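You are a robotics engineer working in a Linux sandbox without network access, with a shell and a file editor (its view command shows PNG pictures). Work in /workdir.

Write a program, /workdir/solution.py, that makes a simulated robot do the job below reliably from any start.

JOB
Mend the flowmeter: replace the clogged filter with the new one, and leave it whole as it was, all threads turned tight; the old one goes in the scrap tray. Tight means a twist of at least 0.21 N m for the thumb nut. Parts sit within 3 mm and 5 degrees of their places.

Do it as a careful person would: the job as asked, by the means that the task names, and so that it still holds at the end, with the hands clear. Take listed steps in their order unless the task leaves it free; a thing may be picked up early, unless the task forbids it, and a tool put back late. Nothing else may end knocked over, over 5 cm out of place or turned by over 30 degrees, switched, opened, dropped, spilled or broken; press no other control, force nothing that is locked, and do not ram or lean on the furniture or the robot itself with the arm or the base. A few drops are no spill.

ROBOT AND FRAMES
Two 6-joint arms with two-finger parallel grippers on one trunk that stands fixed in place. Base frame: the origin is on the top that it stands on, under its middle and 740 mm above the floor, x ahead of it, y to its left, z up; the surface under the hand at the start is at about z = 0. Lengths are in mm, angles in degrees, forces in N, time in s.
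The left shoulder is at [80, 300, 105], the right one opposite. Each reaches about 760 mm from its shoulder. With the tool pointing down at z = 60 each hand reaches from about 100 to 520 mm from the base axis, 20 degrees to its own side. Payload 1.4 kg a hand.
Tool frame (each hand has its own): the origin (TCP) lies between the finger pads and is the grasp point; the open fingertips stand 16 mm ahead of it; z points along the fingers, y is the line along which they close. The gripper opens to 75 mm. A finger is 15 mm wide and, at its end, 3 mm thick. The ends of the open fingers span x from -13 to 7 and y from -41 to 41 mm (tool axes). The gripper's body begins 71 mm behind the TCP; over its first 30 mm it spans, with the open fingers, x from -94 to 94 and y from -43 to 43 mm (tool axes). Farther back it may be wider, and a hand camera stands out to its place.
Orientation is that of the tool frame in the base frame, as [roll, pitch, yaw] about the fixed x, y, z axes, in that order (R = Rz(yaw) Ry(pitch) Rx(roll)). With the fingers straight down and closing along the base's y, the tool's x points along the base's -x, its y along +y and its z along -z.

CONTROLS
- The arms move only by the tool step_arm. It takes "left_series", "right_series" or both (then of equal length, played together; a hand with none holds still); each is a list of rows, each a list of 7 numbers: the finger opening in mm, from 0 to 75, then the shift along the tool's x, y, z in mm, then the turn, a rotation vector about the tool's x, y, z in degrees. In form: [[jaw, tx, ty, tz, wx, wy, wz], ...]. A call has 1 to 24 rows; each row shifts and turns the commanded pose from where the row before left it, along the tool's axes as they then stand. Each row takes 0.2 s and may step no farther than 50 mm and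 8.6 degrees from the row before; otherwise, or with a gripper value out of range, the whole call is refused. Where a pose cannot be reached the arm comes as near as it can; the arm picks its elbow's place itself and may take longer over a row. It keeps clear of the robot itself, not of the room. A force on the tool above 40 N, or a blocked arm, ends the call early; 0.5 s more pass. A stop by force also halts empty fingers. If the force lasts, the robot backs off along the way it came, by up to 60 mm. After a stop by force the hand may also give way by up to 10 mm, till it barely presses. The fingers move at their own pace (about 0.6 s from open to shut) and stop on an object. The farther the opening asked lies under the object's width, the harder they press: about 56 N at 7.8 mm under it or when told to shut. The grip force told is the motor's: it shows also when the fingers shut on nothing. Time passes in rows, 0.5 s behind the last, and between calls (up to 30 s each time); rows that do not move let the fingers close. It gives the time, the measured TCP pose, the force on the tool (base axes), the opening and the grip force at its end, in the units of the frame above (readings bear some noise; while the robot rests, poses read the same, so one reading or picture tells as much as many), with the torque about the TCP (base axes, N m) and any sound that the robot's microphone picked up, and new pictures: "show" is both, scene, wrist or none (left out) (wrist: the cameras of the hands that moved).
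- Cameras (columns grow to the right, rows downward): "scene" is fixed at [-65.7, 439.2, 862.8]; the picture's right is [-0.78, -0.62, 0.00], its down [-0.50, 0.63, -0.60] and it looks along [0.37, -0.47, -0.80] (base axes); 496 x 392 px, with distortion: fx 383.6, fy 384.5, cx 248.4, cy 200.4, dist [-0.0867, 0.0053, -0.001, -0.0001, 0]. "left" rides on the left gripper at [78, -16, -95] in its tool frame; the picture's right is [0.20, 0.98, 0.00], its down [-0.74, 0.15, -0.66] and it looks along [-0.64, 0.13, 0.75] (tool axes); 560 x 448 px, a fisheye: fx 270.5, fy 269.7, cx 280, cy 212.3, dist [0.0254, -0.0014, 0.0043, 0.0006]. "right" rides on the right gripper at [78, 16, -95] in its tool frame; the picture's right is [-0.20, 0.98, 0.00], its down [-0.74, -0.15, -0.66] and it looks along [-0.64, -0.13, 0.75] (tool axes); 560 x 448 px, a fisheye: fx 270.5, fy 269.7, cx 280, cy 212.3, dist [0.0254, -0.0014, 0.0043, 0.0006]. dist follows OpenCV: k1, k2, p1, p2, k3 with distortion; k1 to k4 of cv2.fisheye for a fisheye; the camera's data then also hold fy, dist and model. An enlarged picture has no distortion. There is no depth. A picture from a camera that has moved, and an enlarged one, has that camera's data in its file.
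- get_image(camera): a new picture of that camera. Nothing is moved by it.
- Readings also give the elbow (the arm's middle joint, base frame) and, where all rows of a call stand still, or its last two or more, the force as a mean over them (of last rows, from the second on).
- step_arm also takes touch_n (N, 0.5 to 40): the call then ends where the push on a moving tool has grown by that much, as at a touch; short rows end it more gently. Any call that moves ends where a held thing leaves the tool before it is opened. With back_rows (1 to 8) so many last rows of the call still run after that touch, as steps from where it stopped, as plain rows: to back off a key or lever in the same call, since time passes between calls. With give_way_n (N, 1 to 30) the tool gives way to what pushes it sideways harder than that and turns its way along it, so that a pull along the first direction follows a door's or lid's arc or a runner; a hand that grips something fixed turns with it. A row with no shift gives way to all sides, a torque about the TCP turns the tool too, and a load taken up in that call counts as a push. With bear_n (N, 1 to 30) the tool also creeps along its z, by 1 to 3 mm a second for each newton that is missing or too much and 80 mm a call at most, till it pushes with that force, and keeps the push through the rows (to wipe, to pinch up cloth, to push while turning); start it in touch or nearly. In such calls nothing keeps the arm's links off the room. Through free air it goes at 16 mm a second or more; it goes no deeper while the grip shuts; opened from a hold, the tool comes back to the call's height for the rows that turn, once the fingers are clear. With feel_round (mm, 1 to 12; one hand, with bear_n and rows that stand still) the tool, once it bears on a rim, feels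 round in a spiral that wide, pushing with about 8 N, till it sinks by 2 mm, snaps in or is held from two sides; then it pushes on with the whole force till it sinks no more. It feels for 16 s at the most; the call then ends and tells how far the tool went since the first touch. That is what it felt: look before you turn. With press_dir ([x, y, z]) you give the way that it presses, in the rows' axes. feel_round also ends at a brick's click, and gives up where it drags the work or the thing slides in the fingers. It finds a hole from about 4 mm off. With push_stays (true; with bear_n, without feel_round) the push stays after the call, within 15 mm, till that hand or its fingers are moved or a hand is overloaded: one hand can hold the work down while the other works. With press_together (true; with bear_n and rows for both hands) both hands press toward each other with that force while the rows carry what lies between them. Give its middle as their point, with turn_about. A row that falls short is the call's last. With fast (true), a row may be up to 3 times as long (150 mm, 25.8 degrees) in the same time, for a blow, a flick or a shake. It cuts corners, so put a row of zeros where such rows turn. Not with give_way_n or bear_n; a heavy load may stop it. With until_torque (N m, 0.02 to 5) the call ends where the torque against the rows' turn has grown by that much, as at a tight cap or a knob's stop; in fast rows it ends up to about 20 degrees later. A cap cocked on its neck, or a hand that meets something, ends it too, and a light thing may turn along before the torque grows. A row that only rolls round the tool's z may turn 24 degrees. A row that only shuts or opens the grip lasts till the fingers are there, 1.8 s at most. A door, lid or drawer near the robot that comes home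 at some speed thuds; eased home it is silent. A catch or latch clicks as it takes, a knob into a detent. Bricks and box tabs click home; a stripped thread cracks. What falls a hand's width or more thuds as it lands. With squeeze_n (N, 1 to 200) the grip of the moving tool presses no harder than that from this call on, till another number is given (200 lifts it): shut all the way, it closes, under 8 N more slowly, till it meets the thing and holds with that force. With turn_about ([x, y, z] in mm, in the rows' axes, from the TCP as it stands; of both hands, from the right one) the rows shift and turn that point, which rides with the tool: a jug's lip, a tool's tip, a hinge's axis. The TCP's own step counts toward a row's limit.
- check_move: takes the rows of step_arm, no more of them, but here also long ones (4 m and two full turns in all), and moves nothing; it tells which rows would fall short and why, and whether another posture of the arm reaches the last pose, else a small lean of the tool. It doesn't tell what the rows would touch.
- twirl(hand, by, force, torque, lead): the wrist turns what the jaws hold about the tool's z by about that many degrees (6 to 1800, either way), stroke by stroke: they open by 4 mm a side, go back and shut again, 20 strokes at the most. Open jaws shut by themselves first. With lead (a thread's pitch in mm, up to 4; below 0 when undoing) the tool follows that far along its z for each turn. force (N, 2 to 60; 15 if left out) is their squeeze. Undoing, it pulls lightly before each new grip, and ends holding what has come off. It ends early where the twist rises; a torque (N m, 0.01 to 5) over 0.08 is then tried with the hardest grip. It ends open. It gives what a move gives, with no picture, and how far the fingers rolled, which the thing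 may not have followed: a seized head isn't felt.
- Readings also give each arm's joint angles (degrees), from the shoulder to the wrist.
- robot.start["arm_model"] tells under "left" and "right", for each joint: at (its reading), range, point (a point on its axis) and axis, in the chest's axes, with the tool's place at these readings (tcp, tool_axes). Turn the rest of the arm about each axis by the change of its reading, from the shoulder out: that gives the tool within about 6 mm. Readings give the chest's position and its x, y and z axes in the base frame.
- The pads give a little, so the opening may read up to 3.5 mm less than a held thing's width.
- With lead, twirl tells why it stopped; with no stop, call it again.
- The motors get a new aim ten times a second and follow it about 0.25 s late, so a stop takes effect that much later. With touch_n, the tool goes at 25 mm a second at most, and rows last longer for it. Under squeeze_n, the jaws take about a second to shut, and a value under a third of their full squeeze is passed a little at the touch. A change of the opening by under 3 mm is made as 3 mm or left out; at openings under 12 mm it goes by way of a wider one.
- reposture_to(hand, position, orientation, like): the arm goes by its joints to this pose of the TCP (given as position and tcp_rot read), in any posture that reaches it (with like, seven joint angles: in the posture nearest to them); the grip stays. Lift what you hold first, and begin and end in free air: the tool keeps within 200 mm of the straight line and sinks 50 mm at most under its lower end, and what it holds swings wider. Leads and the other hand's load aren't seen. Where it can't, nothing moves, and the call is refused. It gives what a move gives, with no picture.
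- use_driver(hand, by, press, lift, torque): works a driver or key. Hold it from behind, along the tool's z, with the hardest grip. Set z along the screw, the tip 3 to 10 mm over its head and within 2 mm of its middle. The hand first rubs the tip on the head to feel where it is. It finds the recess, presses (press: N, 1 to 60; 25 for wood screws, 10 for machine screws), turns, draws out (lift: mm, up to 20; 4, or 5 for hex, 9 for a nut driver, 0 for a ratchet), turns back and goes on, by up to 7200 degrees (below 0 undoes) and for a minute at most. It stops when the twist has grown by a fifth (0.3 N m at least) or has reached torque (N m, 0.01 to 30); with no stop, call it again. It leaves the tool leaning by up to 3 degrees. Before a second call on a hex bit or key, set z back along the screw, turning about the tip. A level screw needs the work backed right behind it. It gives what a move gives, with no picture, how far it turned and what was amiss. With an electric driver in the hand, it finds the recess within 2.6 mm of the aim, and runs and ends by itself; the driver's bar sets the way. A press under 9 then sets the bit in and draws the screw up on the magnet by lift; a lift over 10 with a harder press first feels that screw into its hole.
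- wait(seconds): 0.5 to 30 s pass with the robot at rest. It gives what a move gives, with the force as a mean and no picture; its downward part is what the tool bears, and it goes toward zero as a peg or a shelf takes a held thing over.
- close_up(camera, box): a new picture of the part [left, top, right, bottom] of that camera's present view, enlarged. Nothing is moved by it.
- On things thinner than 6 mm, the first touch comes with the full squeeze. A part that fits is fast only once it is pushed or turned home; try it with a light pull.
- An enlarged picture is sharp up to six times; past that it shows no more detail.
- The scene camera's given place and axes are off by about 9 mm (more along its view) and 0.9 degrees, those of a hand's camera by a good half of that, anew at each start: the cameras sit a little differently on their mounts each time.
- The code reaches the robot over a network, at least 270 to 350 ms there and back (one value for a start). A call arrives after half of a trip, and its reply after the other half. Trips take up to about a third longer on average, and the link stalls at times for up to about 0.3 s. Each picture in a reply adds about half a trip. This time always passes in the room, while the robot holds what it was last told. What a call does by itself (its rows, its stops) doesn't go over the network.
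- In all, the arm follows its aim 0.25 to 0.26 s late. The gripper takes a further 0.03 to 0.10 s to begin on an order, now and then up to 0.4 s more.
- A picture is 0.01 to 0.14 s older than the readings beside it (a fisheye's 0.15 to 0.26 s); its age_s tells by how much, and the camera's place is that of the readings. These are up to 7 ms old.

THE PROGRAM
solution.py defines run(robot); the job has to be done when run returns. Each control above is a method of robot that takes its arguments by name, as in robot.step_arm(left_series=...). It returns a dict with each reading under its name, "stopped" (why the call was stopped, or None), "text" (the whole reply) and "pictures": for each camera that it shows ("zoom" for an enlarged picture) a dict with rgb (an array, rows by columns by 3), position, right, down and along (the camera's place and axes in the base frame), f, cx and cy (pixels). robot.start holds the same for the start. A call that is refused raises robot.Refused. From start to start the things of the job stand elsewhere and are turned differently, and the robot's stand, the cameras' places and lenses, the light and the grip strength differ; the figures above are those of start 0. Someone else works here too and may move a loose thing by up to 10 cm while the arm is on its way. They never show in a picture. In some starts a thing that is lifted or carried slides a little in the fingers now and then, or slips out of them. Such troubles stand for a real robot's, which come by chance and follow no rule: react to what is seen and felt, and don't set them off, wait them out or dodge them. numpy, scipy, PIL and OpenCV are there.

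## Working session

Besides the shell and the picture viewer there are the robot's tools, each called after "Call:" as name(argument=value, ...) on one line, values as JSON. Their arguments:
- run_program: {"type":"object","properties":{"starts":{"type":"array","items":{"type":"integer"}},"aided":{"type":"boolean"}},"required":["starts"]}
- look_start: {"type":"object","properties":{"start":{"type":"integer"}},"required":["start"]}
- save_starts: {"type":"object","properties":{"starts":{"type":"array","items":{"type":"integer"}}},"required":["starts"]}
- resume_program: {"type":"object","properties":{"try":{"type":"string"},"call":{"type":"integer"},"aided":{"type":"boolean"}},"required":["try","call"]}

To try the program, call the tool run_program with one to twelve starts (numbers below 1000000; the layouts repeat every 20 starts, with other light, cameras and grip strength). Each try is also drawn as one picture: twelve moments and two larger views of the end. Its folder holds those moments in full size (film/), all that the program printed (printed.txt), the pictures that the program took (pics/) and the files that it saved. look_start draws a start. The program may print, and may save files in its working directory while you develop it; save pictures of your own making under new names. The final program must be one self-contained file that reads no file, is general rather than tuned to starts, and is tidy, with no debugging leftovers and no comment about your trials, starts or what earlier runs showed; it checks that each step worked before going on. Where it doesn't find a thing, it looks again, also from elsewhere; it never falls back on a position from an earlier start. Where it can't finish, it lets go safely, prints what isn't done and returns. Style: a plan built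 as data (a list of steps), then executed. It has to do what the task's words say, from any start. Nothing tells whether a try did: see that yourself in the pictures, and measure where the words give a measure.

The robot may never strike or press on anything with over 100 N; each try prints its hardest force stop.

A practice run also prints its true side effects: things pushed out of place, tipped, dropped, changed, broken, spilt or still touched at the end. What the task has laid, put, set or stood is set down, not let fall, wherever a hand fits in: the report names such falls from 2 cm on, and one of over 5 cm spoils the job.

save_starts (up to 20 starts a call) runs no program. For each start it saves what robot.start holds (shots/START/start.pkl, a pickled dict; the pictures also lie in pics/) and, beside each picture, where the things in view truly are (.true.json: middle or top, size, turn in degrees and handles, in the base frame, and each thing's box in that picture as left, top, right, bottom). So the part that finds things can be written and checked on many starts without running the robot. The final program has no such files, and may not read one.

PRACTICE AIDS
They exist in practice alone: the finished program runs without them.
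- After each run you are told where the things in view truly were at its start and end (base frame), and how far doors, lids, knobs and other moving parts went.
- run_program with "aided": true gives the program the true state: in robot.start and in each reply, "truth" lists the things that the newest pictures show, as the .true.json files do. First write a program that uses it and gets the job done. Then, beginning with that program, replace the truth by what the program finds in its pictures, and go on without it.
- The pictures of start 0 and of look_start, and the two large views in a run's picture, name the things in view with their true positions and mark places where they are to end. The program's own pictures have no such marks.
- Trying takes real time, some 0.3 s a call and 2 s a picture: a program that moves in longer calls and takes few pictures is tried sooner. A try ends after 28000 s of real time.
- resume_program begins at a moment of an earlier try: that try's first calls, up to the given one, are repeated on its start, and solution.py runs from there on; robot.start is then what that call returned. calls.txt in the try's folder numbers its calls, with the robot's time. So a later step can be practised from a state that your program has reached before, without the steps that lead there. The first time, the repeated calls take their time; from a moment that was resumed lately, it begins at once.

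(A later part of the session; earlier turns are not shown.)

```bash
cd /workdir; cat src/5_place.py
```

```text
# ---------------------------------------------------------------- the workplace

SWINGS = np.arange(-120, 121, 5)  # headings of the tool, from the line between the arm's foot and the work
TILTS = range(-15, 51, 5)
HEADROOM = 14  # kept to all things on the way


class Workplace:
    """Knows where things are, looks for them, and moves the hands among them."""

    def __init__(self, robot):
        self.scene = Camera(robot, "scene")
        self.hands = [Hand(robot, side) for side in FOOT]
        self.hand = self.hands[0]
        self.posts = Part("robot", POSTS, frame())
        self.body = Part("flowmeter", BODY, frame(), fixed=True)
        self.nuts = [Part(f"thumb nut {k + 1}", NUT, frame([*stud, LUG_TOP]), fixed=True,
                          seat=(*stud, THREAD_TOP), entry=STUD_TOP - THREAD_TOP, grip_height=6.5, squeeze=45)
                     for k, stud in enumerate(STUDS)]
        self.nozzle = Part("inlet nozzle", NOZZLE, frame([0, 0, DISC_TOP]), fixed=True, period=120,
                           seat=(0, 0, DISC_TOP), entry=52, keep_yaw=True, grip_height=50, squeeze=45)
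        self.straightener = Part("flow straightener", STRAIGHTENER, frame([0, 0, 74]),
                                 seat=(0, 0, 74), entry=4, keep_yaw=True, grip_height=14)
        self.old_filter = Part("clogged filter", OLD_FILTER, frame([0, 0, 50]), seat=(0, 0, 50), entry=6, grip_height=12)
        self.new_filter = Part("new filter", NEW_FILTER, seat=(0, 0, 50), entry=6, grip_height=12)
        self.tray = Part("scrap tray", TRAY, period=180)
        self.parts = [self.posts, self.body, *self.nuts, self.nozzle, self.straightener,
                      self.old_filter, self.new_filter, self.tray]

    def standing(self, *but):
        return [part for part in self.parts if part.pose is not None and part not in (*but, self.hand.held)]

    def solids(self, *but):
        return [solid for part in self.standing(*but) for solid in part.placed()]

    def bodies(self, camera, *but):
        """What a camera has before it, as (solids, pose in the camera) pairs."""
        return camera.riders(*but) + [(self.solids(*but), camera.view)]

    # -- moving about

    def room(self, hand, tips, tilt, gap, solids, lifts=(0,)):
        """For each swing, the room to spare (in mm and degrees) with the fingertips at a point and above it."""
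        headings = hand.heading_to(tips) + SWINGS
        room = np.array([min(hand.margin(raised(reach_pose(tips, heading, tilt), lift)) for lift in lifts)
                         for heading in headings], float)
        points = apply(reach_pose([0, 0, 0], 0, tilt), hand_points(gap))
        near = [solid for solid in solids if solid.distance(np.asarray(tips)) < 170]
        if (room > 0).any():
            turned = np.array([points @ rz(heading).T for heading in headings[room > 0]])
            room[room > 0] = np.minimum(room[room > 0], clearance(turned + tips, near))
        return room

    def travel(self, goal):
        """Goes to a pose, no higher than it takes to clear everything on the way."""
        hand, solids = self.hand, self.solids()
        points = hand_points(hand.jaw)
        if hand.held:
            points = np.vstack([points, apply(hand.hold, hand.held.points)])
        ends = [hand.aim, goal]
        heights = [apply(pose, FINGERTIPS)[2] for pose in ends]
        for height in np.arange(min(heights), 260, 8):
            tops = [hand.eased(raised(pose, max(height - z, 0))) for pose, z in zip(ends, heights)]
            first, last = (hand.solve(pose) for pose in tops)
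            way = [hand.model(angles) for angles in np.linspace(first, last, int(abs(last - first).max() / 2.5) + 2)]
            levels = np.linspace(*np.maximum(heights, height), len(way))
            way = [raised(pose, z - apply(pose, FINGERTIPS)[2]) for pose, z in zip(way, levels)]
            if all(clearance(apply(hand.eased(pose), points), solids) >= HEADROOM for pose in way):
                break
        if height > heights[0]:
            hand.rise(height - heights[0])
        hand.move([hand.eased(pose) for pose in way[::-6][::-1] + line(tops[1], goal, 25)[:-1]] + [goal])

    def hover(self, inward):
        """Holds the hand high near its foot, facing so many degrees toward the other arm."""
        hand = self.hand
        heading = bearing(hand.foot[:, 0]) + inward * (-1 if hand.side == "left" else 1)
        self.travel(hand.eased(reach_pose(hand.foot[:3, 3] + [*polar(230, heading), 70], heading, 0)))

    def rest(self):
        self.hover(-60)

    def usable_hands(self):
        return [self.hand] + [hand for hand in self.hands if hand is not self.hand and not self.hand.held]

    def switch(self, hand):
        if hand is not self.hand:
            self.rest()
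            self.hand = hand

    def use(self, hand):
        """Makes this the working hand, and calibrates it the first time."""
        self.switch(hand)
        if hand.calibrated:
            return
        hand.grip(75)
        for inward in (-60, -30, 0):
            self.hover(inward)
            if hand.calibrate_mount():
                break
        else:
            raise Failed(f"the {hand.side} camera does not see its fingers")
        seen = 0
        for swing, back, height in ((0, 70, 175), (60, 60, 165), (-60, 60, 165), (0, 30, 150)):
            heading = hand.heading_to([0, 0]) + swing
            self.travel(hand.eased(reach_pose([*polar(-back, heading), height], heading, 0)))
            seen += self.look_at_meter()
        if seen < 3:
            raise Failed(f"the {hand.side} camera does not see the meter")
        hand.calibrated = True

    def best(self, options, enough):
        """The option of most worth. The other hand is asked only if this one offers less than `enough`."""
        def offer(hand):
            return max(options(hand), key=lambda option: option[0], default=(-np.inf,))

        offers = {self.hand: offer(self.hand)}
        if offers[self.hand][0] < enough:
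            offers.update({hand: offer(hand) for hand in self.usable_hands()[1:]})
        hand = max(offers, key=lambda hand: offers[hand][0])
        if len(offers[hand]) > 1 and not hand.calibrated:
            self.use(hand)
            offers[hand] = offer(hand)
        if len(offers[hand]) == 1:
            raise Failed("neither hand can get there")
        self.switch(hand)
        return offers[hand][1:]

    # -- measuring

    def look_at_meter(self):
        """Corrects the hand's idea of where it is. Tells whether the meter was seen well."""
        hand, picture = self.hand, self.hand.picture()
        fixed = [part for part in self.parts if part.fixed]
        solids, others = [solid for part in fixed for solid in part.placed()], self.bodies(hand, *fixed)
        slopes = hand.slopes(hand.errors)
        doubt = slopes @ hand.doubt @ slopes.T + np.linalg.inv(spread(1, 0.3))
        search = np.clip(2.5 * np.sqrt(np.trace(doubt[:3, :3]) / 3) * picture.focal[0] / length(hand.view[:3, 3]), 6, 50)
        found = fit(picture, solids, hand.view, others, np.linalg.inv(2 * doubt), search)
        if search > 12:
            found = fit(picture, solids, found.pose, others, np.linalg.inv(2 * doubt), 8)
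        if found.share > 0.62:
            hand.correct(found)
        return found.share > 0.62

    def sight(self, part, camera, guess, doubt=3, yaws=(0,)):
        """Measures a standing part that may be within about `doubt` mm of a guess, and turned by one of some yaws."""
        middle = apply(guess, [0, 0, part.height / 2])
        picture = camera.picture(middle, part.radius + part.height / 2 + 3 * doubt)
        search = min(2.5 * doubt * picture.focal[0] / length(apply(camera.view, middle)), 60)
        others, known = self.bodies(camera, part), spread([doubt, doubt, 3], [1, 1, doubt])
        found = max((fit(picture, part.solids, camera.view @ guess @ frame(axes=rz(yaw)), others, known, search)
                     for yaw in yaws), key=lambda found: found.merit)
        if found.share > 0.58 and found.count > 30:
            part.pose = level(inverse(camera.view) @ found.pose)
            return True
        return False

    def check_hold(self):
        """Measures how the held part sits in the fingers."""
        hand, part = self.hand, self.hand.held
        picture = hand.picture(apply(hand.pose @ hand.hold, [0, 0, part.height / 2]), part.radius + part.height / 2 + 10)
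        axes = np.kron(np.eye(2), hand.hold[:3, :3])
        known = axes.T @ spread([3, 0.7, 3], [1, 4, 1]) @ axes
        found = fit(picture, part.solids, hand.mount @ hand.hold, self.bodies(hand, part), known, 30)
        if found.share > 0.5:
            hand.hold = inverse(hand.mount) @ found.pose
        return found.share > 0.5

    def visible(self, part, hand, pose):
        """How many points of a part's outline a hand's camera would see from a pose."""
        view = hand.mount @ inverse(pose)
        return len(Outline(hand.lens, part.solids, view @ part.pose, [(self.solids(part), view)]).points)

    def inspect(self, part):
        """Looks at a part from close by, and from other sides if it is not where it should be."""
        tried = []

        def views(hand):
            tips, solids = apply(part.pose, [0, 0, part.height + 30]), self.solids()
            for tilt in (-5, 10, 25, 40, 55):
                for swing in SWINGS[::4][self.room(hand, tips, tilt, hand.jaw, solids)[::4] > 3]:
                    pose = reach_pose(tips, hand.heading_to(tips) + swing, tilt)
                    if all(abs(swing - other) > 45 for other in tried):
                        effort = abs(hand.solve(pose) - hand.angles).max() / 200 + abs(tilt - 15) / 100
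                        yield np.log(self.visible(part, hand, pose) + 1) - effort, pose, swing

        for _ in range(3):
            try:
                pose, swing = self.best(views, 1)
            except Failed:
                return False
            self.travel(pose)
            if length(pose[:2, 3]) < 120:
                self.look_at_meter()
            if self.sight(part, self.hand, part.pose):
                return True
            tried = [] if self.spot(part, self.hand) else tried + [swing]
        return False

    # -- searching

    def viewpoints(self):
        """The cameras to search with, each brought to a new place in turn."""
        self.rest()
        yield self.scene
        for hand in self.usable_hands():
            for inward in (45, 0, -45):
                self.switch(hand)
                self.hover(inward)
                yield hand

    def spot(self, part, camera):
        """Searches a camera's whole view for a part."""
        yaw = 0 if part.pose is None else bearing(part.pose[:, 0])
        yaws = np.arange(-part.period / 2, part.period / 2 + 1, 15)
        ground = [other for other in (self.body, self.nozzle, self.tray) if other in self.standing(part)]
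        allowed = np.all([length(GRID - other.pose[:2, 3]) > other.width / 2 for other in self.standing(part)
                          if other.seat and other not in ground], 0)
        ground = [solid for other in ground for solid in other.placed()]
        for guess in likely_poses(camera.picture(), camera.view, part.solids, yaw + yaws, ground, allowed):
            if self.sight(part, camera, frame(guess[:3, 3], rz(yaw)), 10, yaws):
                part.pose[2, 3] = guess[2, 3]
                return True
        return False

    def locate(self, part):
        """Measures a part from close by, after a search if it is not where it was."""
        if not self.inspect(part) and not any(self.spot(part, camera) and self.inspect(part) for camera in self.viewpoints()):
            raise Failed(f"the {part.name} is not to be seen")

    def spot_meter(self, camera):
        """Searches a camera's whole view for the meter, and moves the world frame there."""
        solids = [solid for part in self.parts if part.fixed for solid in part.placed()]
        for guess in likely_poses(camera.picture(), camera.view, solids, range(0, 90, 15)):
            picture, known = camera.picture(apply(guess, [0, 0, 50]), 170), spread([15, 15, 8], [1, 1, 8])
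            search = min(20 * picture.focal[0] / length(apply(camera.view, guess[:3, 3])), 40)
            found = max((fit(picture, solids, camera.view @ guess @ frame(axes=rz(quarter)), camera.riders(), known, search)
                         for quarter in range(0, 360, 90)), key=lambda found: found.merit)
            if found.share > 0.62:
                meter = level(inverse(camera.view) @ found.pose)
                meter[:3, 3] = guess[:3, 3]
                self.scene.mount = found.pose if camera is self.scene else self.scene.mount @ meter
                self.posts.pose = inverse(meter) @ self.posts.pose
                for hand in self.hands:
                    hand.anchor = inverse(meter) @ hand.anchor
                return True
        return False

    def free_spot(self, part):
        """A bare place on the table for a part, near the meter and within easy reach."""
        hand, bare = self.hand, np.zeros(GRID.shape[:2], bool)
        away = apply(inverse(hand.foot), TABLE)[..., :2]
        apart = np.min([solid.distance(TABLE) for solid in self.solids(part)], 0)
        handy = (apart > part.radius + 55) & (abs(length(away) - 350) < 120) & (away[..., 0] > 30)
        for camera in self.viewpoints():
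            bare |= camera.picture().hues(apply(camera.view, TABLE)) == GREEN
            room = distance_transform_edt(binary_closing(bare, np.ones((3, 3)))) * CELL
            cost = np.where(handy & (room > max(part.radius + 25, 75)), length(GRID) + abs(length(away) - 330) / 2, np.inf)
            if cost.min() < np.inf:
                return frame(TABLE[np.unravel_index(cost.argmin(), cost.shape)])
        raise Failed(f"there is no free place for the {part.name}")
```

```bash
cd /workdir; cat src/6_job.py src/7_plan.py; cat dev/w.py
```

```text
# ---------------------------------------------------------------- the job

NUDGES = [(0, 0, 0), (0, 0, 0), (1.5, 0, 1.5), (-1.5, 0, -1.5), (0, 1.5, -1.5), (0, -1.5, 1.5)]  # x, y, yaw
TIGHT = 0.3  # N m as the arm reckons it, with a reserve over the 0.21 N m asked for
BACKLASH = 8  # of each stroke, lost in the soft joints


class Job(Workplace):
    # -- carrying

    def let_go(self, part):
        hand = self.hand
        hand.held = None
        hand.grip(min(part.width + 12, 75))
        hand.rise(part.height - part.grip_height + HEADROOM + 4)

    def take(self, part, goal, entry, keep_yaw):
        """Lifts a part in a grip that also suits its goal. Returns the goal, turned to suit the grip."""
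        gap, yaw = min(part.width + 12, 75), bearing(goal[:, 0]) - bearing(part.pose[:, 0])
        lift = 10 + max(part.seat[2] + part.entry - part.pose[2, 3], 0) * part.over_seat
        ends = [(apply(pose, [0, 0, part.grip_height]), up) for pose, up in ((part.pose, lift), (goal, entry + 10))]

        def grips(hand):
            solids = self.solids(part)
            before, after = (hand.heading_to(tips) + SWINGS for tips, _ in ends)
            for tilt in TILTS:
                taking, giving = (self.room(hand, tips, tilt, gap, solids, (0, up)) for tips, up in ends)
                least = np.minimum(taking[:, None], giving)
                worth = np.minimum(least, 8) - (abs(SWINGS)[:, None] + abs(SWINGS)) / 90 - abs(tilt - 15) / 15
                worth[(least < 1.5) | keep_yaw & (abs(wrapped(after - before[:, None] - yaw)) > 2.6)] = -np.inf
                i, j = np.unravel_index(worth.argmax(), worth.shape)
                if worth[i, j] > -np.inf:
                    yield worth[i, j], tilt, before[i], after[j]

        tilt, before, after = self.best(grips, 2)
        hand = self.hand
        hand.grip(gap)
        self.travel(hand.eased(raised(reach_pose(ends[0][0], before, tilt), part.height - part.grip_height + HEADROOM + 2)))
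        if length(part.pose[:2, 3]) < 120:
            self.look_at_meter()
        if not self.sight(part, hand, part.pose) and self.visible(part, hand, hand.pose) > 40:
            raise Failed(f"the {part.name} is no longer where it was")
        pose = reach_pose(apply(part.pose, [0, 0, part.grip_height]), before, tilt)
        hand.ease_down(pose)
        hand.grip(0, part.squeeze)
        if abs(hand.sense("finger_gap") - part.width + 1.5) > 3.5:
            raise Failed(f"the fingers did not close on the {part.name}")
        hold, height = inverse(hand.pose) @ part.pose, hand.pose[2, 3]
        hold[1, 3] = 0
        hand.slide(raised(pose, 11), 4)
        if hand.pose[2, 3] < height + 2.5:
            hand.slide(pose)
            raise Failed(f"the {part.name} does not come off")
        part.fixed, hand.held, hand.hold, hand.origin = False, part, hold, part.pose
        for step in np.linspace(11, lift + 3, int(lift / 15) + 2)[1:]:
            hand.slide(raised(pose, step), 5, learn=0.7)
        return goal if keep_yaw else frame(goal[:3, 3], rz(bearing(part.pose[:, 0]) + after - before))

    def press_down(self, pose, height):
        """Goes on down with a light push until the tool stops. Returns its height over a pose."""
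        hand, last = self.hand, np.inf
        while last - height > 2 and height > -6:
            hand.slide(raised(pose, height - (7 if height > 3 else 5)), 3)
            last, height = height, hand.pose[2, 3] - pose[2, 3]
        return height

    def put(self, goal, entry):
        """Sets the held part down at its goal; where it meets a rim, it is lifted and tried again."""
        hand, part = self.hand, self.hand.held
        self.check_hold()
        self.travel(hand.eased(raised(goal @ inverse(hand.hold), entry + HEADROOM + 2)))
        height = entry
        for x, y, yaw in NUDGES:
            if length(goal[:2, 3]) < 120:
                self.look_at_meter()
            self.check_hold()
            pose = goal @ frame([x, y, 0], rz(yaw)) @ inverse(hand.hold)
            hand.ease_down(raised(pose, height + 3))
            height = self.press_down(pose, height + 3)
            if height < (2 if entry else 4):
                hand.slide(raised(pose, height - 1))
                part.pose = level(hand.pose @ hand.hold)
                return self.let_go(part)
            hand.slide(raised(pose, height + 14), 5)
        raise Failed(f"the {part.name} does not go down to its place")

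    def check_place(self, part, goal, within):
        if length(goal[:2, 3]) < 120:
            self.look_at_meter()
        if not (self.sight(part, self.hand, part.pose) and part.is_at(goal[:3, 3], within)):
            self.locate(part)
        if not part.is_at(goal[:3, 3], within):
            raise Failed(f"the {part.name} is not in its place")

    def set_aside(self, part, goal=None):
        goal = self.free_spot(part) if goal is None else goal
        self.locate(part)
        self.put(self.take(part, goal, 0, False), 0)
        self.check_place(part, goal, 8)

    def install(self, part):
        goal = frame(part.seat)
        self.locate(part)
        if not part.is_at(part.seat):
            self.put(self.take(part, goal, part.entry, part.keep_yaw), part.entry)
            self.check_place(part, goal, 2.5)
        if part is self.nozzle:
            part.pose, part.fixed = goal, True

    def scrap(self, part):
        self.locate(self.tray)
        self.locate(part)
        if not self.in_tray(part):
            goal = self.take(part, raised(self.tray.pose, TRAY_FLOOR), 40, False)
            self.locate(self.tray)
            self.put(frame([*self.tray.pose[:2, 3], TRAY_FLOOR], goal[:3, :3]), 0)
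            self.locate(self.tray)
            self.locate(part)
        if not self.in_tray(part):
            raise Failed(f"the {part.name} is not in the tray")

    def in_tray(self, part):
        return (abs(apply(inverse(self.tray.pose), part.pose[:3, 3])) < [52, 37, 12]).all()

    # -- threads

    def take_stance(self, nut, direction):
        """Puts the open fingers round a nut where they have the longest stroke. Returns that stroke."""
        nut.fixed, nut.pose[:2, 3] = False, nut.seat[:2]
        tips = apply(nut.pose, [0, 0, nut.grip_height])
        low = np.r_[tips[:2], LUG_TOP + nut.grip_height]

        def strokes(hand):
            for tilt in TILTS:
                free = self.room(hand, low, tilt, nut.width + 8, self.solids(nut), (0, 20)) > 3
                bounds = np.flatnonzero(np.diff(np.r_[0, free, 0])).reshape(-1, 2) - [0, 1]
                for first, last in hand.heading_to(tips) + SWINGS[bounds]:
                    spare = max(last - first - 160, 0) / 2
                    if last - first >= 25:
                        yield last - first - 2 * spare - abs(tilt - 20) / 10, tilt, (first + spare, last - spare)[::direction]

        tilt, (start, end) = self.best(strokes, 60)
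        hand, pose = self.hand, reach_pose(tips, start, tilt)
        hand.grip(nut.width + 10)
        self.travel(hand.eased(raised(pose, 32)))
        self.look_at_meter()
        hand.ease_down(pose)
        return tilt, start, end

    def arc(self, nut, tilt, start, end, step):
        """The poses of the hand as it swings round a nut."""
        tips = apply(nut.pose, [0, 0, nut.grip_height])
        return [reach_pose(tips, heading, tilt) for heading in np.linspace(start, end, int(abs(end - start) / step) + 2)[1:]]

    def spin(self, nut, stance, turns, squeeze):
        """Turns a nut along its thread, stroke by stroke."""
        hand, (tilt, start, end) = self.hand, stance
        shut, opened, gain = nut.width - 10, nut.width + 8, (abs(end - start) - BACKLASH) / 360
        for _ in range(int(np.ceil(turns / gain))):
            here = hand.command - hand.lag
            nut.pose[2, 3] = np.clip(nut.pose[2, 3] + PITCH * gain * np.sign(end - start), LUG_TOP, THREAD_TOP)
            forth = hand.rows(self.arc(nut, tilt, start, end, 22), shut, 60, 25)
            there = forth[-1][1]
            back = hand.rows(self.arc(nut, tilt, end, start, 22), opened, 60, 25, there)
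            hand.run([(shut, here), *forth, (shut, there), (opened, there), *back], 0.2, fast=True, squeeze_n=squeeze)

    def tighten(self, nut, stance):
        """Makes one slow stroke with a hard grip. Tells whether the nut held against it."""
        hand, (tilt, start, end) = self.hand, stance
        hand.grip(0, 50)
        held = 0
        for pose in self.arc(nut, tilt, start, end, 8):
            hand.move([pose], learn=0)
            held += hand.sense("torque")[2] > TIGHT
            if held == 3:
                break
        heading = start + wrapped(bearing(hand.pose[:, 1]) - 90 - start)
        hand.slide(reach_pose(apply(nut.pose, [0, 0, nut.grip_height]), heading, tilt))
        hand.grip(nut.width + 8)
        hand.move(self.arc(nut, tilt, heading, start, 15))
        return held == 3

    def remove_nut(self, nut):
        nut.fixed = False
        self.locate(nut)
        if nut.over_seat:
            self.spin(nut, self.take_stance(nut, 1), (THREAD_TOP - nut.pose[2, 3]) / PITCH + 0.8, 60)
            self.let_go(nut)
        self.set_aside(nut, frame([*polar(68, bearing(nut.seat) + 60), DISC_TOP]))

    def screw_on(self, nut):
        self.locate(nut)
        if not nut.over_seat:
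            self.install(nut)
        stance = self.take_stance(nut, -1)
        self.spin(nut, stance, (nut.pose[2, 3] - LUG_TOP) / PITCH + 0.3, 25)
        tight = any(self.tighten(nut, stance) for _ in range(3))
        self.let_go(nut)
        if not tight:
            raise Failed(f"the {nut.name} is not tight yet")
        self.check_place(nut, frame([*nut.seat[:2], LUG_TOP]), 2)
        nut.pose, nut.fixed = frame([*nut.seat[:2], LUG_TOP]), True

    # -- beginning and end

    def raise_hands(self):
        for self.hand in self.hands:
            self.hand.rise(max(180 - self.hand.pose[2, 3], 0))
            self.hand.synchronise()
            self.rest()

    def find_meter(self):
        if not any(self.spot_meter(camera) for camera in self.viewpoints()):
            raise Failed("the flowmeter is not to be seen")

    def find(self, part):
        if not any(self.spot(part, camera) for camera in self.viewpoints()):
            raise Failed(f"the {part.name} is not to be seen")

    def calibrate(self):
        self.use(min(self.hands, key=lambda hand: length(hand.foot[:2, 3]) - 40 * (hand.side == "left")))

    def recover(self, trouble):
        """Empties the hand and gets it clear after a step has failed."""
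        hand, part = self.hand, self.hand.held
        if isinstance(trouble, Lost):
            part.pose, hand.held = level(hand.pose @ hand.hold), None
            part.pose[2, 3] = from_above(self.solids(part), part.pose[None, :2, 3])[0][0]
        elif part:
            return self.put(hand.origin, part.entry * (length(hand.origin[:2, 3] - part.seat[:2]) < 6))
        elif hand.sense("grasp_force") > 5:
            hand.grip(min(hand.sense("finger_gap") + 12, 75))
        hand.rise(40)
        hand.synchronise()
        hand.grip(75)

    def drop_out(self):
        """Sets down what the hand still holds, straight below it."""
        hand = self.hand
        hand.play(hand.rows(line(hand.aim, raised(hand.aim, -(hand.pose @ hand.hold)[2, 3] - 5)), hand.jaw), touch_n=6)
        self.let_go(hand.held)


# ---------------------------------------------------------------- the plan

ATTEMPTS = 4


def plan(job):
    """The steps, each as (what it does, action, its arguments...)."""
    return [("raise the hands", job.raise_hands),
            ("find the flowmeter", job.find_meter),
            ("calibrate the nearer arm", job.calibrate),
            *((f"find the {part.name}", job.find, part) for part in (job.new_filter, job.tray)),
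            *((f"take off {nut.name}", job.remove_nut, nut) for nut in job.nuts),
            *((f"set the {part.name} aside", job.set_aside, part) for part in (job.nozzle, job.straightener)),
            ("put the clogged filter in the scrap tray", job.scrap, job.old_filter),
            *((f"fit the {part.name}", job.install, part) for part in (job.new_filter, job.straightener, job.nozzle)),
            *((f"screw {nut.name} on tight", job.screw_on, nut) for nut in job.nuts),
            ("take the hand away", job.rest)]


def attempt(job, action, *arguments):
    """Runs an action. Returns what went wrong, if anything did."""
    try:
        action(*arguments)
    except (Failed, job.scene.robot.Refused) as trouble:
        print(f"Trouble: {trouble}")
        return trouble
    return None


def execute(job, steps):
    """Runs the steps in order, each until it has worked. Returns those that are not done."""
    for index, (_, *step) in enumerate(steps):
        for _ in range(ATTEMPTS):
            trouble = attempt(job, *step)
            if trouble is None:
                break
            for _ in range(2):
                trouble = trouble and attempt(job, job.recover, trouble)
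            if job.hand.held:
                attempt(job, job.drop_out)
        else:
            attempt(job, job.rest)
            return steps[index:]
    return []


def run(robot):
    job = Job(robot)
    undone = execute(job, plan(job))
    print("Not done: " + "; ".join(step[0] for step in undone) if undone else "The flowmeter is mended.")
# dev wrapper: logging, truth, state saving
import sys,pickle,time,functools
import main as M
from main import *
np.set_printoptions(precision=1,suppress=True,linewidth=200)
T00=time.time(); LOG=[]; OUT=open('trace.txt','w'); S=dict(calls=0,t=0,truth={},job=None,meter=None,depth=0)
def say(*a): print('%6.1f'%S['t'],' '*S['depth'],*a,file=OUT,flush=True)
class Spy:
    def __init__(s,robot): s.r=robot; s.start=robot.start; s.Refused=robot.Refused
    def __getattr__(s,n):
        f=getattr(s.r,n)
        def g(**kw):
            r=f(**kw); S['calls']+=1; S['t']=r.get('time_s',S['t'])
            if r.get('truth'): S['now']=r['truth']
            if r.get('stopped') or 'out of reach' in r['text']: say('!!',n,r['stopped'],[l for l in r['text'].split('\n') if not l.startswith(('right_','left_','chest','time'))])
            elif 'sound' in r['text'] or 'heard' in r['text']: say('!!',[l for l in r['text'].split('\n') if not l.startswith(('right_','left_','chest','time'))])
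            return r
        return g
def truth(part):
    if S['meter'] is None or 'now' not in S: return None
    L=[t for t in S['now'] if part.name.startswith(t['name']) and 'centre' in t]
    if not L: return None
    return L
def versus(part,pose):
    L=truth(part)
    if not L: return ''
    c=apply(pose,[17 if 'nozzle' in part.name else 0,0,part.solids[0].top/2 if hasattr(part.solids[0],'top') else 20])
    t=min(L,key=lambda t:length(np.array(t['centre'])-S['meter']-c))
    return 'err%s yaw %s tilt %s'%(c-(np.array(t['centre'])-S['meter']),t['yaw']+90,t['tilt'])
_fit=M.fit
def fit(picture,solids,guess,others,known,search):
    r=_fit(picture,solids,guess,others,known,search)
    LOG.append(dict(t=S['t'],pic={**picture.__dict__,'rgb':cv2.imencode('.jpg',picture.rgb.astype(np.uint8),[1,95])[1]},solids=solids,guess=guess,others=others,known=known,search=search,fit=r,who=sys._getframe(1).f_code.co_name))
    S['fit']='#%d share %.2f n %d'%(len(LOG)-1,r.share,r.count); return r
M.fit=fit
def hook(cls,name,after=None):
    f=getattr(cls,name)
    def g(self,*a,**k):
        if not after: say(name,*[x.name for x in a if isinstance(x,Part)]); S['depth']+=1
        S['fit']=''; old=self.hand.pose if cls is Job else None
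        try: r=f(self,*a,**k)
        except Exception as e: say('EXC',name,repr(e)); raise
        finally:
            if not after: S['depth']-=1
        o=after and after(self,r,old,*a)
        if o: say(name,*o)
        return r
    setattr(cls,name,g)
def d6(T): v=untwist(T); return np.r_[v[:3],np.degrees(v[3:])]
hook(Job,'look_at_meter',lambda j,r,old:(r,S['fit'],d6(inverse(old)@j.hand.pose)))
hook(Job,'sight',lambda j,r,old,p,c,*a:(p.name,c.name,r,S['fit'],*((p.pose[:3,3],'%.1f'%bearing(p.pose[:,0]),versus(p,p.pose)) if r else ())))
hook(Job,'check_hold',lambda j,r,old,*a:(r,S['fit'],(j.hand.pose@j.hand.hold)[:3,3],'lean %.1f'%lean(j.hand.pose@j.hand.hold),'yaw %.1f'%bearing((j.hand.pose@j.hand.hold)[:,0]),'hold',j.hand.hold[:3,3],versus(j.hand.held,j.hand.pose@j.hand.hold)))
hook(Job,'best',lambda j,r,old,*a:(j.hand.side,np.hstack([x for x in r if np.ndim(x)<2])))
hook(Job,'spot_meter',lambda j,r,old,c:(c.name,r,S['fit'],inverse(j.posts.pose)[:3,3],'%.1f'%bearing(inverse(j.posts.pose)[:,0]),S['meter']))
hook(Job,'free_spot',lambda j,r,old,*a:(r[:3,3],))
hook(Job,'travel',lambda j,r,old,g,*a:(j.hand.side,apply(g,FINGERTIPS),'off',j.hand.pose[:3,3]-g[:3,3],'lag',j.hand.lag))
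hook(Hand,'ease_down',lambda h,r,old,p,*a:(apply(p,FINGERTIPS),'off',h.pose[:3,3]-p[:3,3]))
hook(Hand,'slide',lambda h,r,old,p,*a:(apply(p,FINGERTIPS),'off',h.pose[:3,3]-p[:3,3],'F',h.sense('wrist_force')) if sys._getframe(2).f_code.co_name!='ease_down' else None)
hook(Hand,'move',lambda h,r,old,p,*a:('tz',h.sense('torque')[2],'gap',h.sense('finger_gap'),'yawlag %.1f'%wrapped(bearing(h.pose[:,1])-bearing(p[-1][:,1])),'off',h.pose[:3,3]-p[-1][:3,3],'F',h.sense('wrist_force')) if sys._getframe(2).f_code.co_name=='tighten' else None)
hook(Hand,'grip',lambda h,r,old,*a:(a,h.sense('finger_gap'),h.sense('grasp_force')))
hook(Hand,'synchronise',lambda h,r,old,*a:(h.lag,))
hook(Hand,'calibrate_mount',lambda h,r,old,*a:(r,S['fit']))
for n in 'locate use take_stance spin take put let_go tighten spot recover drop_out check_place'.split(): hook(Job,n)
def cams(job): return job.hands+[job.scene]
def mark(job,tag):
    rb=job.scene.robot
    for h in cams(job): h.robot=None
    pickle.dump((job,S['calls'],S['meter'],tag),open(f"state_{S['calls']}.pkl",'wb'))
    for h in cams(job): h.robot=rb
    say('== MARK',tag,'call',S['calls'],'rt %.0f'%(time.time()-T00))
def finish(): pickle.dump(LOG,open('fits.pkl','wb'))
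def go(robot,resume=None,last=None,extra=None):
    rb=Spy(robot); first=0
    if resume:
        job,S['calls'],S['meter'],(first,_)=pickle.load(open(f'/workdir/runs/{resume[0]}/state_{resume[1]}.pkl','rb'))
        for h in cams(job): h.robot=rb
    else:
        tr={t['name']:t for t in robot.start.get('truth') or []}
        if 'inlet nozzle' in tr: S['meter']=((np.array(tr['inlet nozzle']['centre'])-[17,0,93])/10).round()*10
        job=Job(rb)
    try:
        steps=plan(job)
        for i in range(first,last or len(steps)):
            mark(job,(i,steps[i][0]))
            if execute(job,steps[i:i+1]): print('NOT DONE',steps[i][0]); break
        else: mark(job,(last,'end')); print('done t=%.0f'%S['t'])
        if extra: extra(job)
    finally: finish()
    return job
PICS=[]
def shot(job,tag,around=None,radius=60):
    h=job.hand; p=h.picture(around,radius)
    PICS.append(dict(tag=tag,pic={**p.__dict__,'rgb':p.rgb.astype(np.uint8)},view=h.view,mount=h.mount,gap=h.sense('finger_gap'),truth=S.get('now'),meter=S['meter'],hold=h.hold)); pickle.dump(PICS,open('shots.pkl','wb'))
def tour(job,tag,at,radius,views=((0,10,45),(60,25,35),(-60,25,35),(0,40,20))):
    h=job.hand; at=np.array(at,float)
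    for swing,tilt,up in views:
        job.travel(h.eased(reach_pose(at+[0,0,up+radius/2],h.heading_to(at)+swing,tilt)))
        if length(at[:2])<120: job.look_at_meter()
        shot(job,tag,at,radius)
```

```bash
cd /workdir; grep -n "MARK" runs/021_start7/trace.txt; awk '/fit the new filter/{f=1} f' runs/021_start7/trace.txt | head -90
```

```text
1:   0.0  == MARK (0, 'raise the hands') call 0 rt 0
6:  13.2  == MARK (1, 'find the flowmeter') call 6 rt 6
9:  14.7  == MARK (2, 'calibrate the nearer arm') call 9 rt 10
23:  39.5  == MARK (3, 'find the new filter') call 21 rt 26
138: 179.4  == MARK (4, 'find the scrap tray') call 136 rt 140
142: 185.5  == MARK (5, 'take off thumb nut 1') call 139 rt 146
199: 412.1  == MARK (6, 'take off thumb nut 2') call 243 rt 312
243: 563.5  == MARK (7, 'take off thumb nut 3') call 310 rt 439
288: 712.0  == MARK (8, 'set the inlet nozzle aside') call 372 rt 567
322: 766.7  == MARK (9, 'set the flow straightener aside') call 407 rt 611
352: 810.1  == MARK (10, 'put the clogged filter in the scrap tray') call 435 rt 648
395: 865.7  == MARK (11, 'fit the new filter') call 471 rt 696
 865.7  == MARK (11, 'fit the new filter') call 471 rt 696
 865.7  locate new filter
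 865.7   best right [20]
 875.9   travel right [-167.2  317.6   57.2] off [7.3 1.4 5.7] lag [-0.5  0.   0.5 -0.5 -0.5 -0.2]
 875.9   sight new filter right False #149 share 0.04 n 8
 875.9   spot new filter
 875.9    sight new filter right False #150 share 0.29 n 26
 875.9    sight new filter right False #151 share 0.31 n 23
 875.9    sight new filter right False #152 share 0.29 n 24
 892.4   travel right [-171.6 -496.   168.1] off [-0.2  1.8  1.1] lag [-0.2 -0.1  0.2 -0.2 -0.1  0.1]
 892.4   best left [-40]
 896.6   travel left [-167.2  317.6   57.2] off [-0.4  0.7  0.3] lag [-0.3 -0.1  0.  -0.1  0.  -0.2]
 896.6   sight new filter left False #153 share 0.00 n 0
 896.6   spot new filter
 896.6    sight new filter left False #154 share 0.53 n 16
 896.6    sight new filter left True #155 share 0.89 n 113 [-198.2  241.1    0.4] -0.0 err[-11.2  -1.9   0. ] yaw -73.0 tilt 0
 896.6   best left [-60]
 904.4   !! step_arm None ["left hand out of reach, approached as far as the arm can: row 11 (row 11: the arm would meet the robot's body; short by 6.0 mm and 0.0 degrees)", "left joints allow a turn about the tool's z of: [0.0, -20.0]"]
 904.4   EXC move Failed('the left arm was stopped: out of reach')
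 904.4   EXC travel Failed('the left arm was stopped: out of reach')
 904.4   EXC locate Failed('the left arm was stopped: out of reach')
 904.4  recover
 907.0   synchronise [-0.1  0.  -0.3  0.2 -0.  -0.1]
 908.0   grip (75,) 75.0 0.1
 908.0  locate new filter
 908.0   best left [-60]
 911.0   travel left [-198.2  241.1   57.2] off [ 0.1 -0.2  4.8] lag [-0.2  0.1  0.2 -0.2 -0.  -0.2]
 911.0   sight new filter left True #156 share 0.78 n 188 [-193.8  234.7    1.5] 0.1 err[-6.8 -8.3  1.1] yaw -73.0 tilt 0
 911.0  take new filter
 911.0   best left [  5.   25.1 -42.8]
 913.8   grip (60,) 60.0 0.1
 913.8   EXC travel Failed("a pose is out of the left arm's reach")
 913.8   EXC take Failed("a pose is out of the left arm's reach")
 913.8  recover
 916.4   synchronise [ 0.2  0.   0.2 -0.1  0.   0.1]
 917.7   grip (75,) 75.0 0.1
 917.7  locate new filter
 917.7   best left [-60]
 920.5   travel left [-193.8  234.7   58.7] off [-0.5  0.5  1.9] lag [-0.   0.   0.1 -0.1  0.   0.1]
 920.5   sight new filter left True #157 share 0.92 n 231 [-194.4  234.9    2. ] 0.1 err[-7.4 -8.1  1.6] yaw -73.0 tilt 0
 920.5  take new filter
 920.5   best left [  5.   25.1 -42.8]
 923.3   grip (60,) 60.0 0.0
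 923.3   EXC travel Failed("a pose is out of the left arm's reach")
 923.3   EXC take Failed("a pose is out of the left arm's reach")
 923.3  recover
 926.0   synchronise [-0.1 -0.  -0.1  0.3  0.1 -0. ]
 927.3   grip (75,) 75.0 0.1
 927.3  locate new filter
 927.3   best left [-60]
 930.0   travel left [-194.4  234.9   59.2] off [-0.2 -0.6  1.3] lag [ 0.1 -0.   0.   0.1  0.2  0.2]
 930.0   sight new filter left True #158 share 0.90 n 222 [-194.2  235.1    2.1] 0.1 err[-7.2 -7.9  1.7] yaw -73.0 tilt 0
 930.0  take new filter
 930.0   best left [  5.   25.2 -42.8]
 932.7   grip (60,) 60.0 0.0
 932.7   EXC travel Failed("a pose is out of the left arm's reach")
 932.7   EXC take Failed("a pose is out of the left arm's reach")
 932.7  recover
 935.4   synchronise [ 0.1  0.  -0.2  0.2  0.2  0.3]
 936.6   grip (75,) 75.0 0.1
 943.7  travel left [-205.1  493.1  173.3] off [ 0.3 -1.8 -0.1] lag [ 0.1  0.3 -0.4  0.3 -0.1 -0.1]
```

```bash
cd /workdir; awk '/screw thumb nut 1/{f=1} f' runs/021_start18/trace.txt | cut -c1-190 | head -150
```

```text
 976.2  == MARK (14, 'screw thumb nut 1 on tight') call 490 rt 810
 976.2  locate thumb nut 1
 976.2   best left [-40]
 980.4   travel left [ 34.6  59.  101.9] off [0.9 0.7 3.5] lag [ 0.1  0.2  0.1 -0.6  0.2  0. ]
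 980.4   look_at_meter True #326 share 0.93 n 306 [-0.4  0.4  0.1  0.1  0.1 -0. ]
 980.4   sight thumb nut 1 left True #327 share 0.80 n 134 [35.5 59.1 56. ] 45.9 err[ 0.5  0.1 -0.1] yaw 6.0 tilt 0
 980.4  locate thumb nut 1
 980.4   best left [-40]
 985.3   travel left [ 35.5  59.1 101.8] off [-0.7 -0.4  3.3] lag [ 0.1  0.3  0.5 -0.9  0.4  0. ]
 985.3   look_at_meter True #328 share 0.94 n 311 [ 0.2  0.5  0.1  0.   0.  -0. ]
 985.3   sight thumb nut 1 left True #329 share 0.79 n 135 [35.5 58.8 56.1] 45.9 err[ 0.5 -0.2  0. ] yaw 6.0 tilt 0
 985.3  take thumb nut 1
 985.3   best left [  5.   13.6 -32.3]
 989.4   grip (40,) 39.8 0.1
 995.3   travel left [35.5 58.8 87.9] off [1.2 0.4 2.7] lag [-0.   0.4  0.3 -0.7  0.1 -0. ]
 995.3   look_at_meter True #330 share 0.90 n 147 [ 0.3 -1.   0.2 -0.1  0.1 -0.1]
 995.3   sight thumb nut 1 left True #331 share 0.88 n 158 [35.4 59.5 56.5] 45.9 err[0.4 0.5 0.4] yaw 6.0 tilt 0
1000.0   ease_down [35.4 59.5 63. ] off [-0.2 -0.4  0.1]
1001.4   grip (0, 45) 26.7 44.2
1003.0   slide [35.4 59.5 74. ] off [ 0.1 -0.  -5.3] F [-1.7, 0.9, -0.5]
1004.0   slide [35.4 59.5 76. ] off [-0.5 -0.1 -6.4] F [1.3, -0.9, -0.3]
1004.0  put
1004.0   check_hold True #332 share 0.90 n 114 [34.4 59.3 62.5] lean 0.5 yaw 46.0 hold [ 2.5 -0.1 23.1] err[-0.6 -0.7 -0.6] yaw 6.0 tilt 0
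1009.0   travel left [ 68.4  -0.1 107.6] off [ 0.6 -1.1  1.6] lag [ 0.1  0.1 -0.  -0.2  0.2  0.2]
1009.0   look_at_meter True #333 share 0.98 n 152 [-0.3  0.4 -0.2 -0.  -0.  -0. ]
1009.0   check_hold True #334 share 0.94 n 78 [ 68.4  -0.7 103.1] lean 1.2 yaw 0.1 hold [ 3.2 -0.3 22.2] err[-0.5 -0.5  1. ] yaw -40.0 tilt 0
1014.7   ease_down [69.  -0.5 93.9] off [-0.2 -0.7 -1. ]
1016.2   slide [69.  -0.5 86.9] off [-0.2 -0.   0.3] F [1.0, -0.7, -0.2]
1017.6   slide [69.  -0.5 80.2] off [-0.1  0.9  0.5] F [1.9, -0.9, 0.1]
1019.1   slide [69.  -0.5 73.7] off [-0.2  0.4  3.2] F [3.0, -0.1, 2.0]
1020.2   slide [69.  -0.5 71.9] off [-0.1  0.4  4.8] F [1.5, -1.5, 1.3]
1021.3   slide [69.  -0.5 75.7] off [-0.1  0.8  1.3] F [-1.1, 0.7, -3.3]
1021.3   let_go thumb nut 1
1022.5    grip (40,) 39.6 0.0
1023.9  check_place thumb nut 1
1023.9   look_at_meter True #335 share 0.97 n 148 [-0.1  0.2 -0.   0.   0.   0. ]
1023.9   sight thumb nut 1 left True #336 share 0.92 n 79 [68.1 -0.2 69.7] 0.3 err[ 0.1 -0.2 -0.4] yaw -41.0 tilt 0
1023.9  take_stance thumb nut 1
1023.9   best left [  0.   62.7 -62.3]
1026.9   grip (38,) 39.6 0.1
1033.7   travel left [ 68.    0.  108.2] off [ 1.  -0.1 -0.5] lag [ 0.1 -0.   0.3 -0.5  0.  -0.1]
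1033.7   look_at_meter True #337 share 0.91 n 210 [ 0.4 -0.   0.4 -0.1 -0.1 -0. ]
1039.2   ease_down [68.   0.  76.2] off [-0.2  0.2  0.3]
1039.2  spin thumb nut 1
1124.0   !! step_arm stopped in row 6 (left hand): the held thing left the tool; the commanded pose is now the measured one ["left joints allow a turn about the tool's z of: [120.0, -120.0]"
1124.0   EXC spin Failed('the left arm was stopped: stopped in row 6 (left hand): the held thing left the tool; the commanded pose is now the measured one')
1124.0  recover
1126.6   synchronise [-0.1 -0.   0.2 -0.2  0.1  0.1]
1128.0   grip (75,) 75.0 0.1
1128.0  locate thumb nut 1
1128.0   best left [-20]
1132.0   travel left [ 68.    0.  107.8] off [-0.4  0.5 -2.3] lag [ 0.1 -0.4  0.  -0.   0.1  0.2]
1132.0   look_at_meter True #338 share 0.84 n 174 [-0.   0.2 -0.   0.1  0.  -0. ]
1132.0   sight thumb nut 1 left True #339 share 0.89 n 135 [68.6 -0.2 62. ] 0.3 err[ 0.6 -0.2 -0.1] yaw -49.0 tilt 0
1132.0  take_stance thumb nut 1
1132.0   best left [  0.   62.7 -62.3]
1135.3   grip (38,) 38.0 0.0
1142.8   travel left [ 68.    0.  100.5] off [ 2.  -0.6  2.7] lag [-0.1  0.  -0.1  0.3 -0.   0. ]
1142.8   look_at_meter True #340 share 0.90 n 218 [-0.  -0.4  0.3 -0.  -0.1  0. ]
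1150.2   ease_down [68.   0.  68.5] off [ 0.5 -0.4  0.3]
1150.2  spin thumb nut 1
1153.1   !! step_arm stopped in row 6 (left hand): the held thing left the tool; the commanded pose is now the measured one ["left joints allow a turn about the tool's z of: [130.0, -110.0]"
1153.1   EXC spin Failed('the left arm was stopped: stopped in row 6 (left hand): the held thing left the tool; the commanded pose is now the measured one')
1153.1  recover
1155.7   synchronise [-0.1  0.4 -0.3  0.3  0.1  0.1]
1157.0   grip (75,) 75.0 0.1
1157.0  locate thumb nut 1
1157.0   best left [-20]
1161.2   travel left [ 68.    0.  107.8] off [ 1.1 -0.1  0.4] lag [-0.1 -0.4 -0.1  0.1  0.1 -0. ]
1161.2   look_at_meter True #341 share 0.84 n 169 [-0.1 -0.3 -0.2  0.1  0.1 -0. ]
1161.2   sight thumb nut 1 left True #342 share 0.84 n 125 [68.6  0.2 62.1] 0.3 err[0.6 0.2 0. ] yaw -51.0 tilt 0
1161.2  take_stance thumb nut 1
1161.2   best left [  0.   62.7 -62.3]
1164.6   grip (38,) 38.0 0.1
1171.9   travel left [ 68.    0.  100.6] off [-1.9 -1.4  5. ] lag [ 0.1  0.3 -0.1  0.1 -0.   0.1]
1171.9   look_at_meter True #343 share 0.88 n 217 [-0.2  0.2 -0.1 -0.1 -0.   0. ]
1176.1   ease_down [68.   0.  68.6] off [-0.   0.4 -0.3]
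1176.1  spin thumb nut 1
1179.1   !! step_arm stopped in row 7 (left hand): the held thing left the tool; the commanded pose is now the measured one ["left joints allow a turn about the tool's z of: [100.0, -140.0]"
1179.1   EXC spin Failed('the left arm was stopped: stopped in row 7 (left hand): the held thing left the tool; the commanded pose is now the measured one')
1179.1  recover
1181.7   synchronise [ 0.1  0.   0.1 -0.2 -0.  -0. ]
1183.2   grip (75,) 74.8 0.0
1183.2  locate thumb nut 1
1183.2   best left [-20]
1186.5   travel left [ 68.    0.  107.8] off [ 0.2 -0.3  2.7] lag [ 0.1 -0.7  0.8 -0.6  0.1  0.1]
1186.5   look_at_meter True #344 share 0.90 n 188 [-0.1 -0.4 -0.2  0.1  0.   0. ]
1186.5   sight thumb nut 1 left True #345 share 0.85 n 125 [68.4  0.6 62.5] 0.3 err[0.4 0.6 0.4] yaw -51.0 tilt 0
1186.5  take_stance thumb nut 1
1186.5   best left [  0.   62.7 -62.3]
1189.8   grip (38,) 37.7 0.0
1197.1   travel left [ 68.   0. 101.] off [-2.  -0.2  2.2] lag [-0.  -0.2  0.4 -0.4 -0.1 -0. ]
1197.1   look_at_meter True #346 share 0.88 n 210 [-0.4  0.2 -0.  -0.1 -0.1  0. ]
1201.4   ease_down [68.  0. 69.] off [-0.3  0.2 -0.9]
1201.4  spin thumb nut 1
1215.4  tighten thumb nut 1
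1216.7   grip (0, 50) 25.7 50.8
1218.0   move tz 0.38 gap 25.2 yawlag 2.2 off [-0.5 -0.6 -1.9] F [1.2, -2.4, -0.4]
1219.2   move tz 0.9 gap 25.4 yawlag 4.9 off [-2.2 -2.2 -2.3] F [-7.2, 2.0, 0.2]
1220.5   move tz 0.79 gap 26.4 yawlag 4.6 off [-3.  -3.2 -1.9] F [-0.9, -2.3, 0.5]
1221.5   slide [68.   0.  68.5] off [-2.  -1.6 -1.7] F [0.6, -2.2, -0.1]
1222.6   grip (36,) 36.3 0.1
1224.4   move tz 0.02 gap 36.3 yawlag -0.5 off [-0.3  0.4 -0.3] F [0.5, -0.7, 0.1]
1224.4  let_go thumb nut 1
1226.0   grip (40,) 40.3 0.1
1227.2  check_place thumb nut 1
1227.2   look_at_meter True #347 share 0.90 n 223 [ 0.1 -0.3  0.3 -0.  -0.   0. ]
1227.2   sight thumb nut 1 left True #348 share 0.80 n 145 [68.1  0.5 61.6] 0.3 err[ 0.1  0.5 -0.5] yaw -58.0 tilt 0
1227.2  == MARK (15, 'screw thumb nut 2 on tight') call 614 rt 1046
1227.2  locate thumb nut 2
1227.2   best left [100]
1233.4   travel left [-67.8   1.3 102. ] off [1.6 0.1 6.8] lag [-0.2  0.2  0.  -0.2  0.1 -0.4]
1233.4   look_at_meter True #349 share 0.81 n 240 [ 0.9 -0.6 -0.7  0.1  0.1  0.1]
1233.4   sight thumb nut 2 left True #350 share 0.85 n 142 [-67.8   1.4  56.3] 45.6 err[0.2 0.4 0.2] yaw 221.0 tilt 0
1233.4  locate thumb nut 2
1233.4   best left [100]
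1237.6   travel left [-67.8   1.4 102.1] off [-0.8 -1.   0.3] lag [-0.   0.3 -0.1 -0.   0.  -0.4]
1237.6   look_at_meter True #351 share 0.81 n 246 [-0.9  0.4  0.1 -0.1  0.  -0.1]
1237.6   sight thumb nut 2 left True #352 share 0.85 n 147 [-68.2   0.2  56.7] 45.6 err[-0.2 -0.8  0.6] yaw 221.0 tilt 0
1237.6  take thumb nut 2
1237.6   best left [ 15.   -3.  -48.3]
1241.6   grip (40,) 40.3 0.0
1245.6   travel left [-68.2   0.2  88.5] off [ 1.1 -1.8  1.1] lag [ 0.1  0.2  0.1 -0.2  0.1 -0. ]
1245.6   look_at_meter True #353 share 0.93 n 266 [ 0.3 -0.2 -0.1 -0.  -0.   0. ]
1245.6   sight thumb nut 2 left True #354 share 0.92 n 162 [-67.8   1.   56.5] 45.6 err[0.2 0.  0.4] yaw 221.0 tilt 0
1253.7   ease_down [-67.8   1.   63. ] off [-0.7  0.3 -1.2]
1255.2   grip (0, 45) 26.9 44.9
1256.7   slide [-67.8   1.   74. ] off [ 0.4  0.8 -3.1] F [0.0, 0.3, -1.6]
1257.7   slide [-67.8   1.   76. ] off [ 1.   0.6 -3.6] F [0.5, -0.3, -2.8]
1257.7  put
1257.7   check_hold True #355 share 0.95 n 126 [-66.2   1.5  66.5] lean 0.6 yaw 45.6 hold [ 2.3 -0.1 21.8] err[0.8 0.5 0.4] yaw 221.0 tilt 0
1262.9   travel left [-34.4  59.5 106.3] off [0.8 0.9 3.3] lag [ 0.  -0.3 -0.3  0.2  0.1 -0.1]
1262.9   look_at_meter True #356 share 0.90 n 238 [-0.   0.1 -0.   0.   0.   0. ]
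1262.9   check_hold True #357 share 0.87 n 116 [-33.2  60.2 104.1] lean 0.6 yaw 0.4 hold [ 2.6 -0.2 21.4] err[-0.3  0.2  0. ] yaw 175.0 tilt 1
1268.5   ease_down [-34.1  59.3  93. ] off [-0.6  0.4  0.5]
1269.9   slide [-34.1  59.3  86. ] off [ 0.5 -0.   1.6] F [-0.1, -0.4, 1.0]
1271.3   slide [-34.1  59.3  80.7] off [0.2 0.2 2.3] F [0.0, -0.3, 0.0]
1272.7   slide [-34.1  59.3  76. ] off [0.5 0.2 2. ] F [-0.4, -1.3, -0.6]
1273.8   slide [-34.1  59.3  73. ] off [0.1 0.1 2.3] F [0.3, -0.5, 1.6]
1274.9   slide [-34.1  59.3  70.3] off [0.1 0.  4.8] F [-0.3, -1.0, 6.3]
1276.0   slide [-34.1  59.3  74.1] off [-0.2 -0.3  1.3] F [0.2, -0.9, -0.1]
1276.0   let_go thumb nut 2
1277.3    grip (40,) 39.9 0.1
1278.6  check_place thumb nut 2
1278.6   look_at_meter True #358 share 0.86 n 252 [ 0.2  0.5 -0.  -0.  -0.  -0. ]
1278.6   sight thumb nut 2 left True #359 share 0.87 n 144 [-34.   58.6  70.1] 0.4 err[-0.  -0.4 -0. ] yaw 175.0 tilt 0
1278.6  take_stance thumb nut 2
1278.6   best left [  25.    26.7 -133.3]
1282.3   grip (38,) 36.9 0.1
1286.6   travel left [-34.   58.9 108.6] off [ 0.7 -1.3  1.7] lag [-0.1 -0.1 -0.3  0.4 -0.1 -0.2]
```

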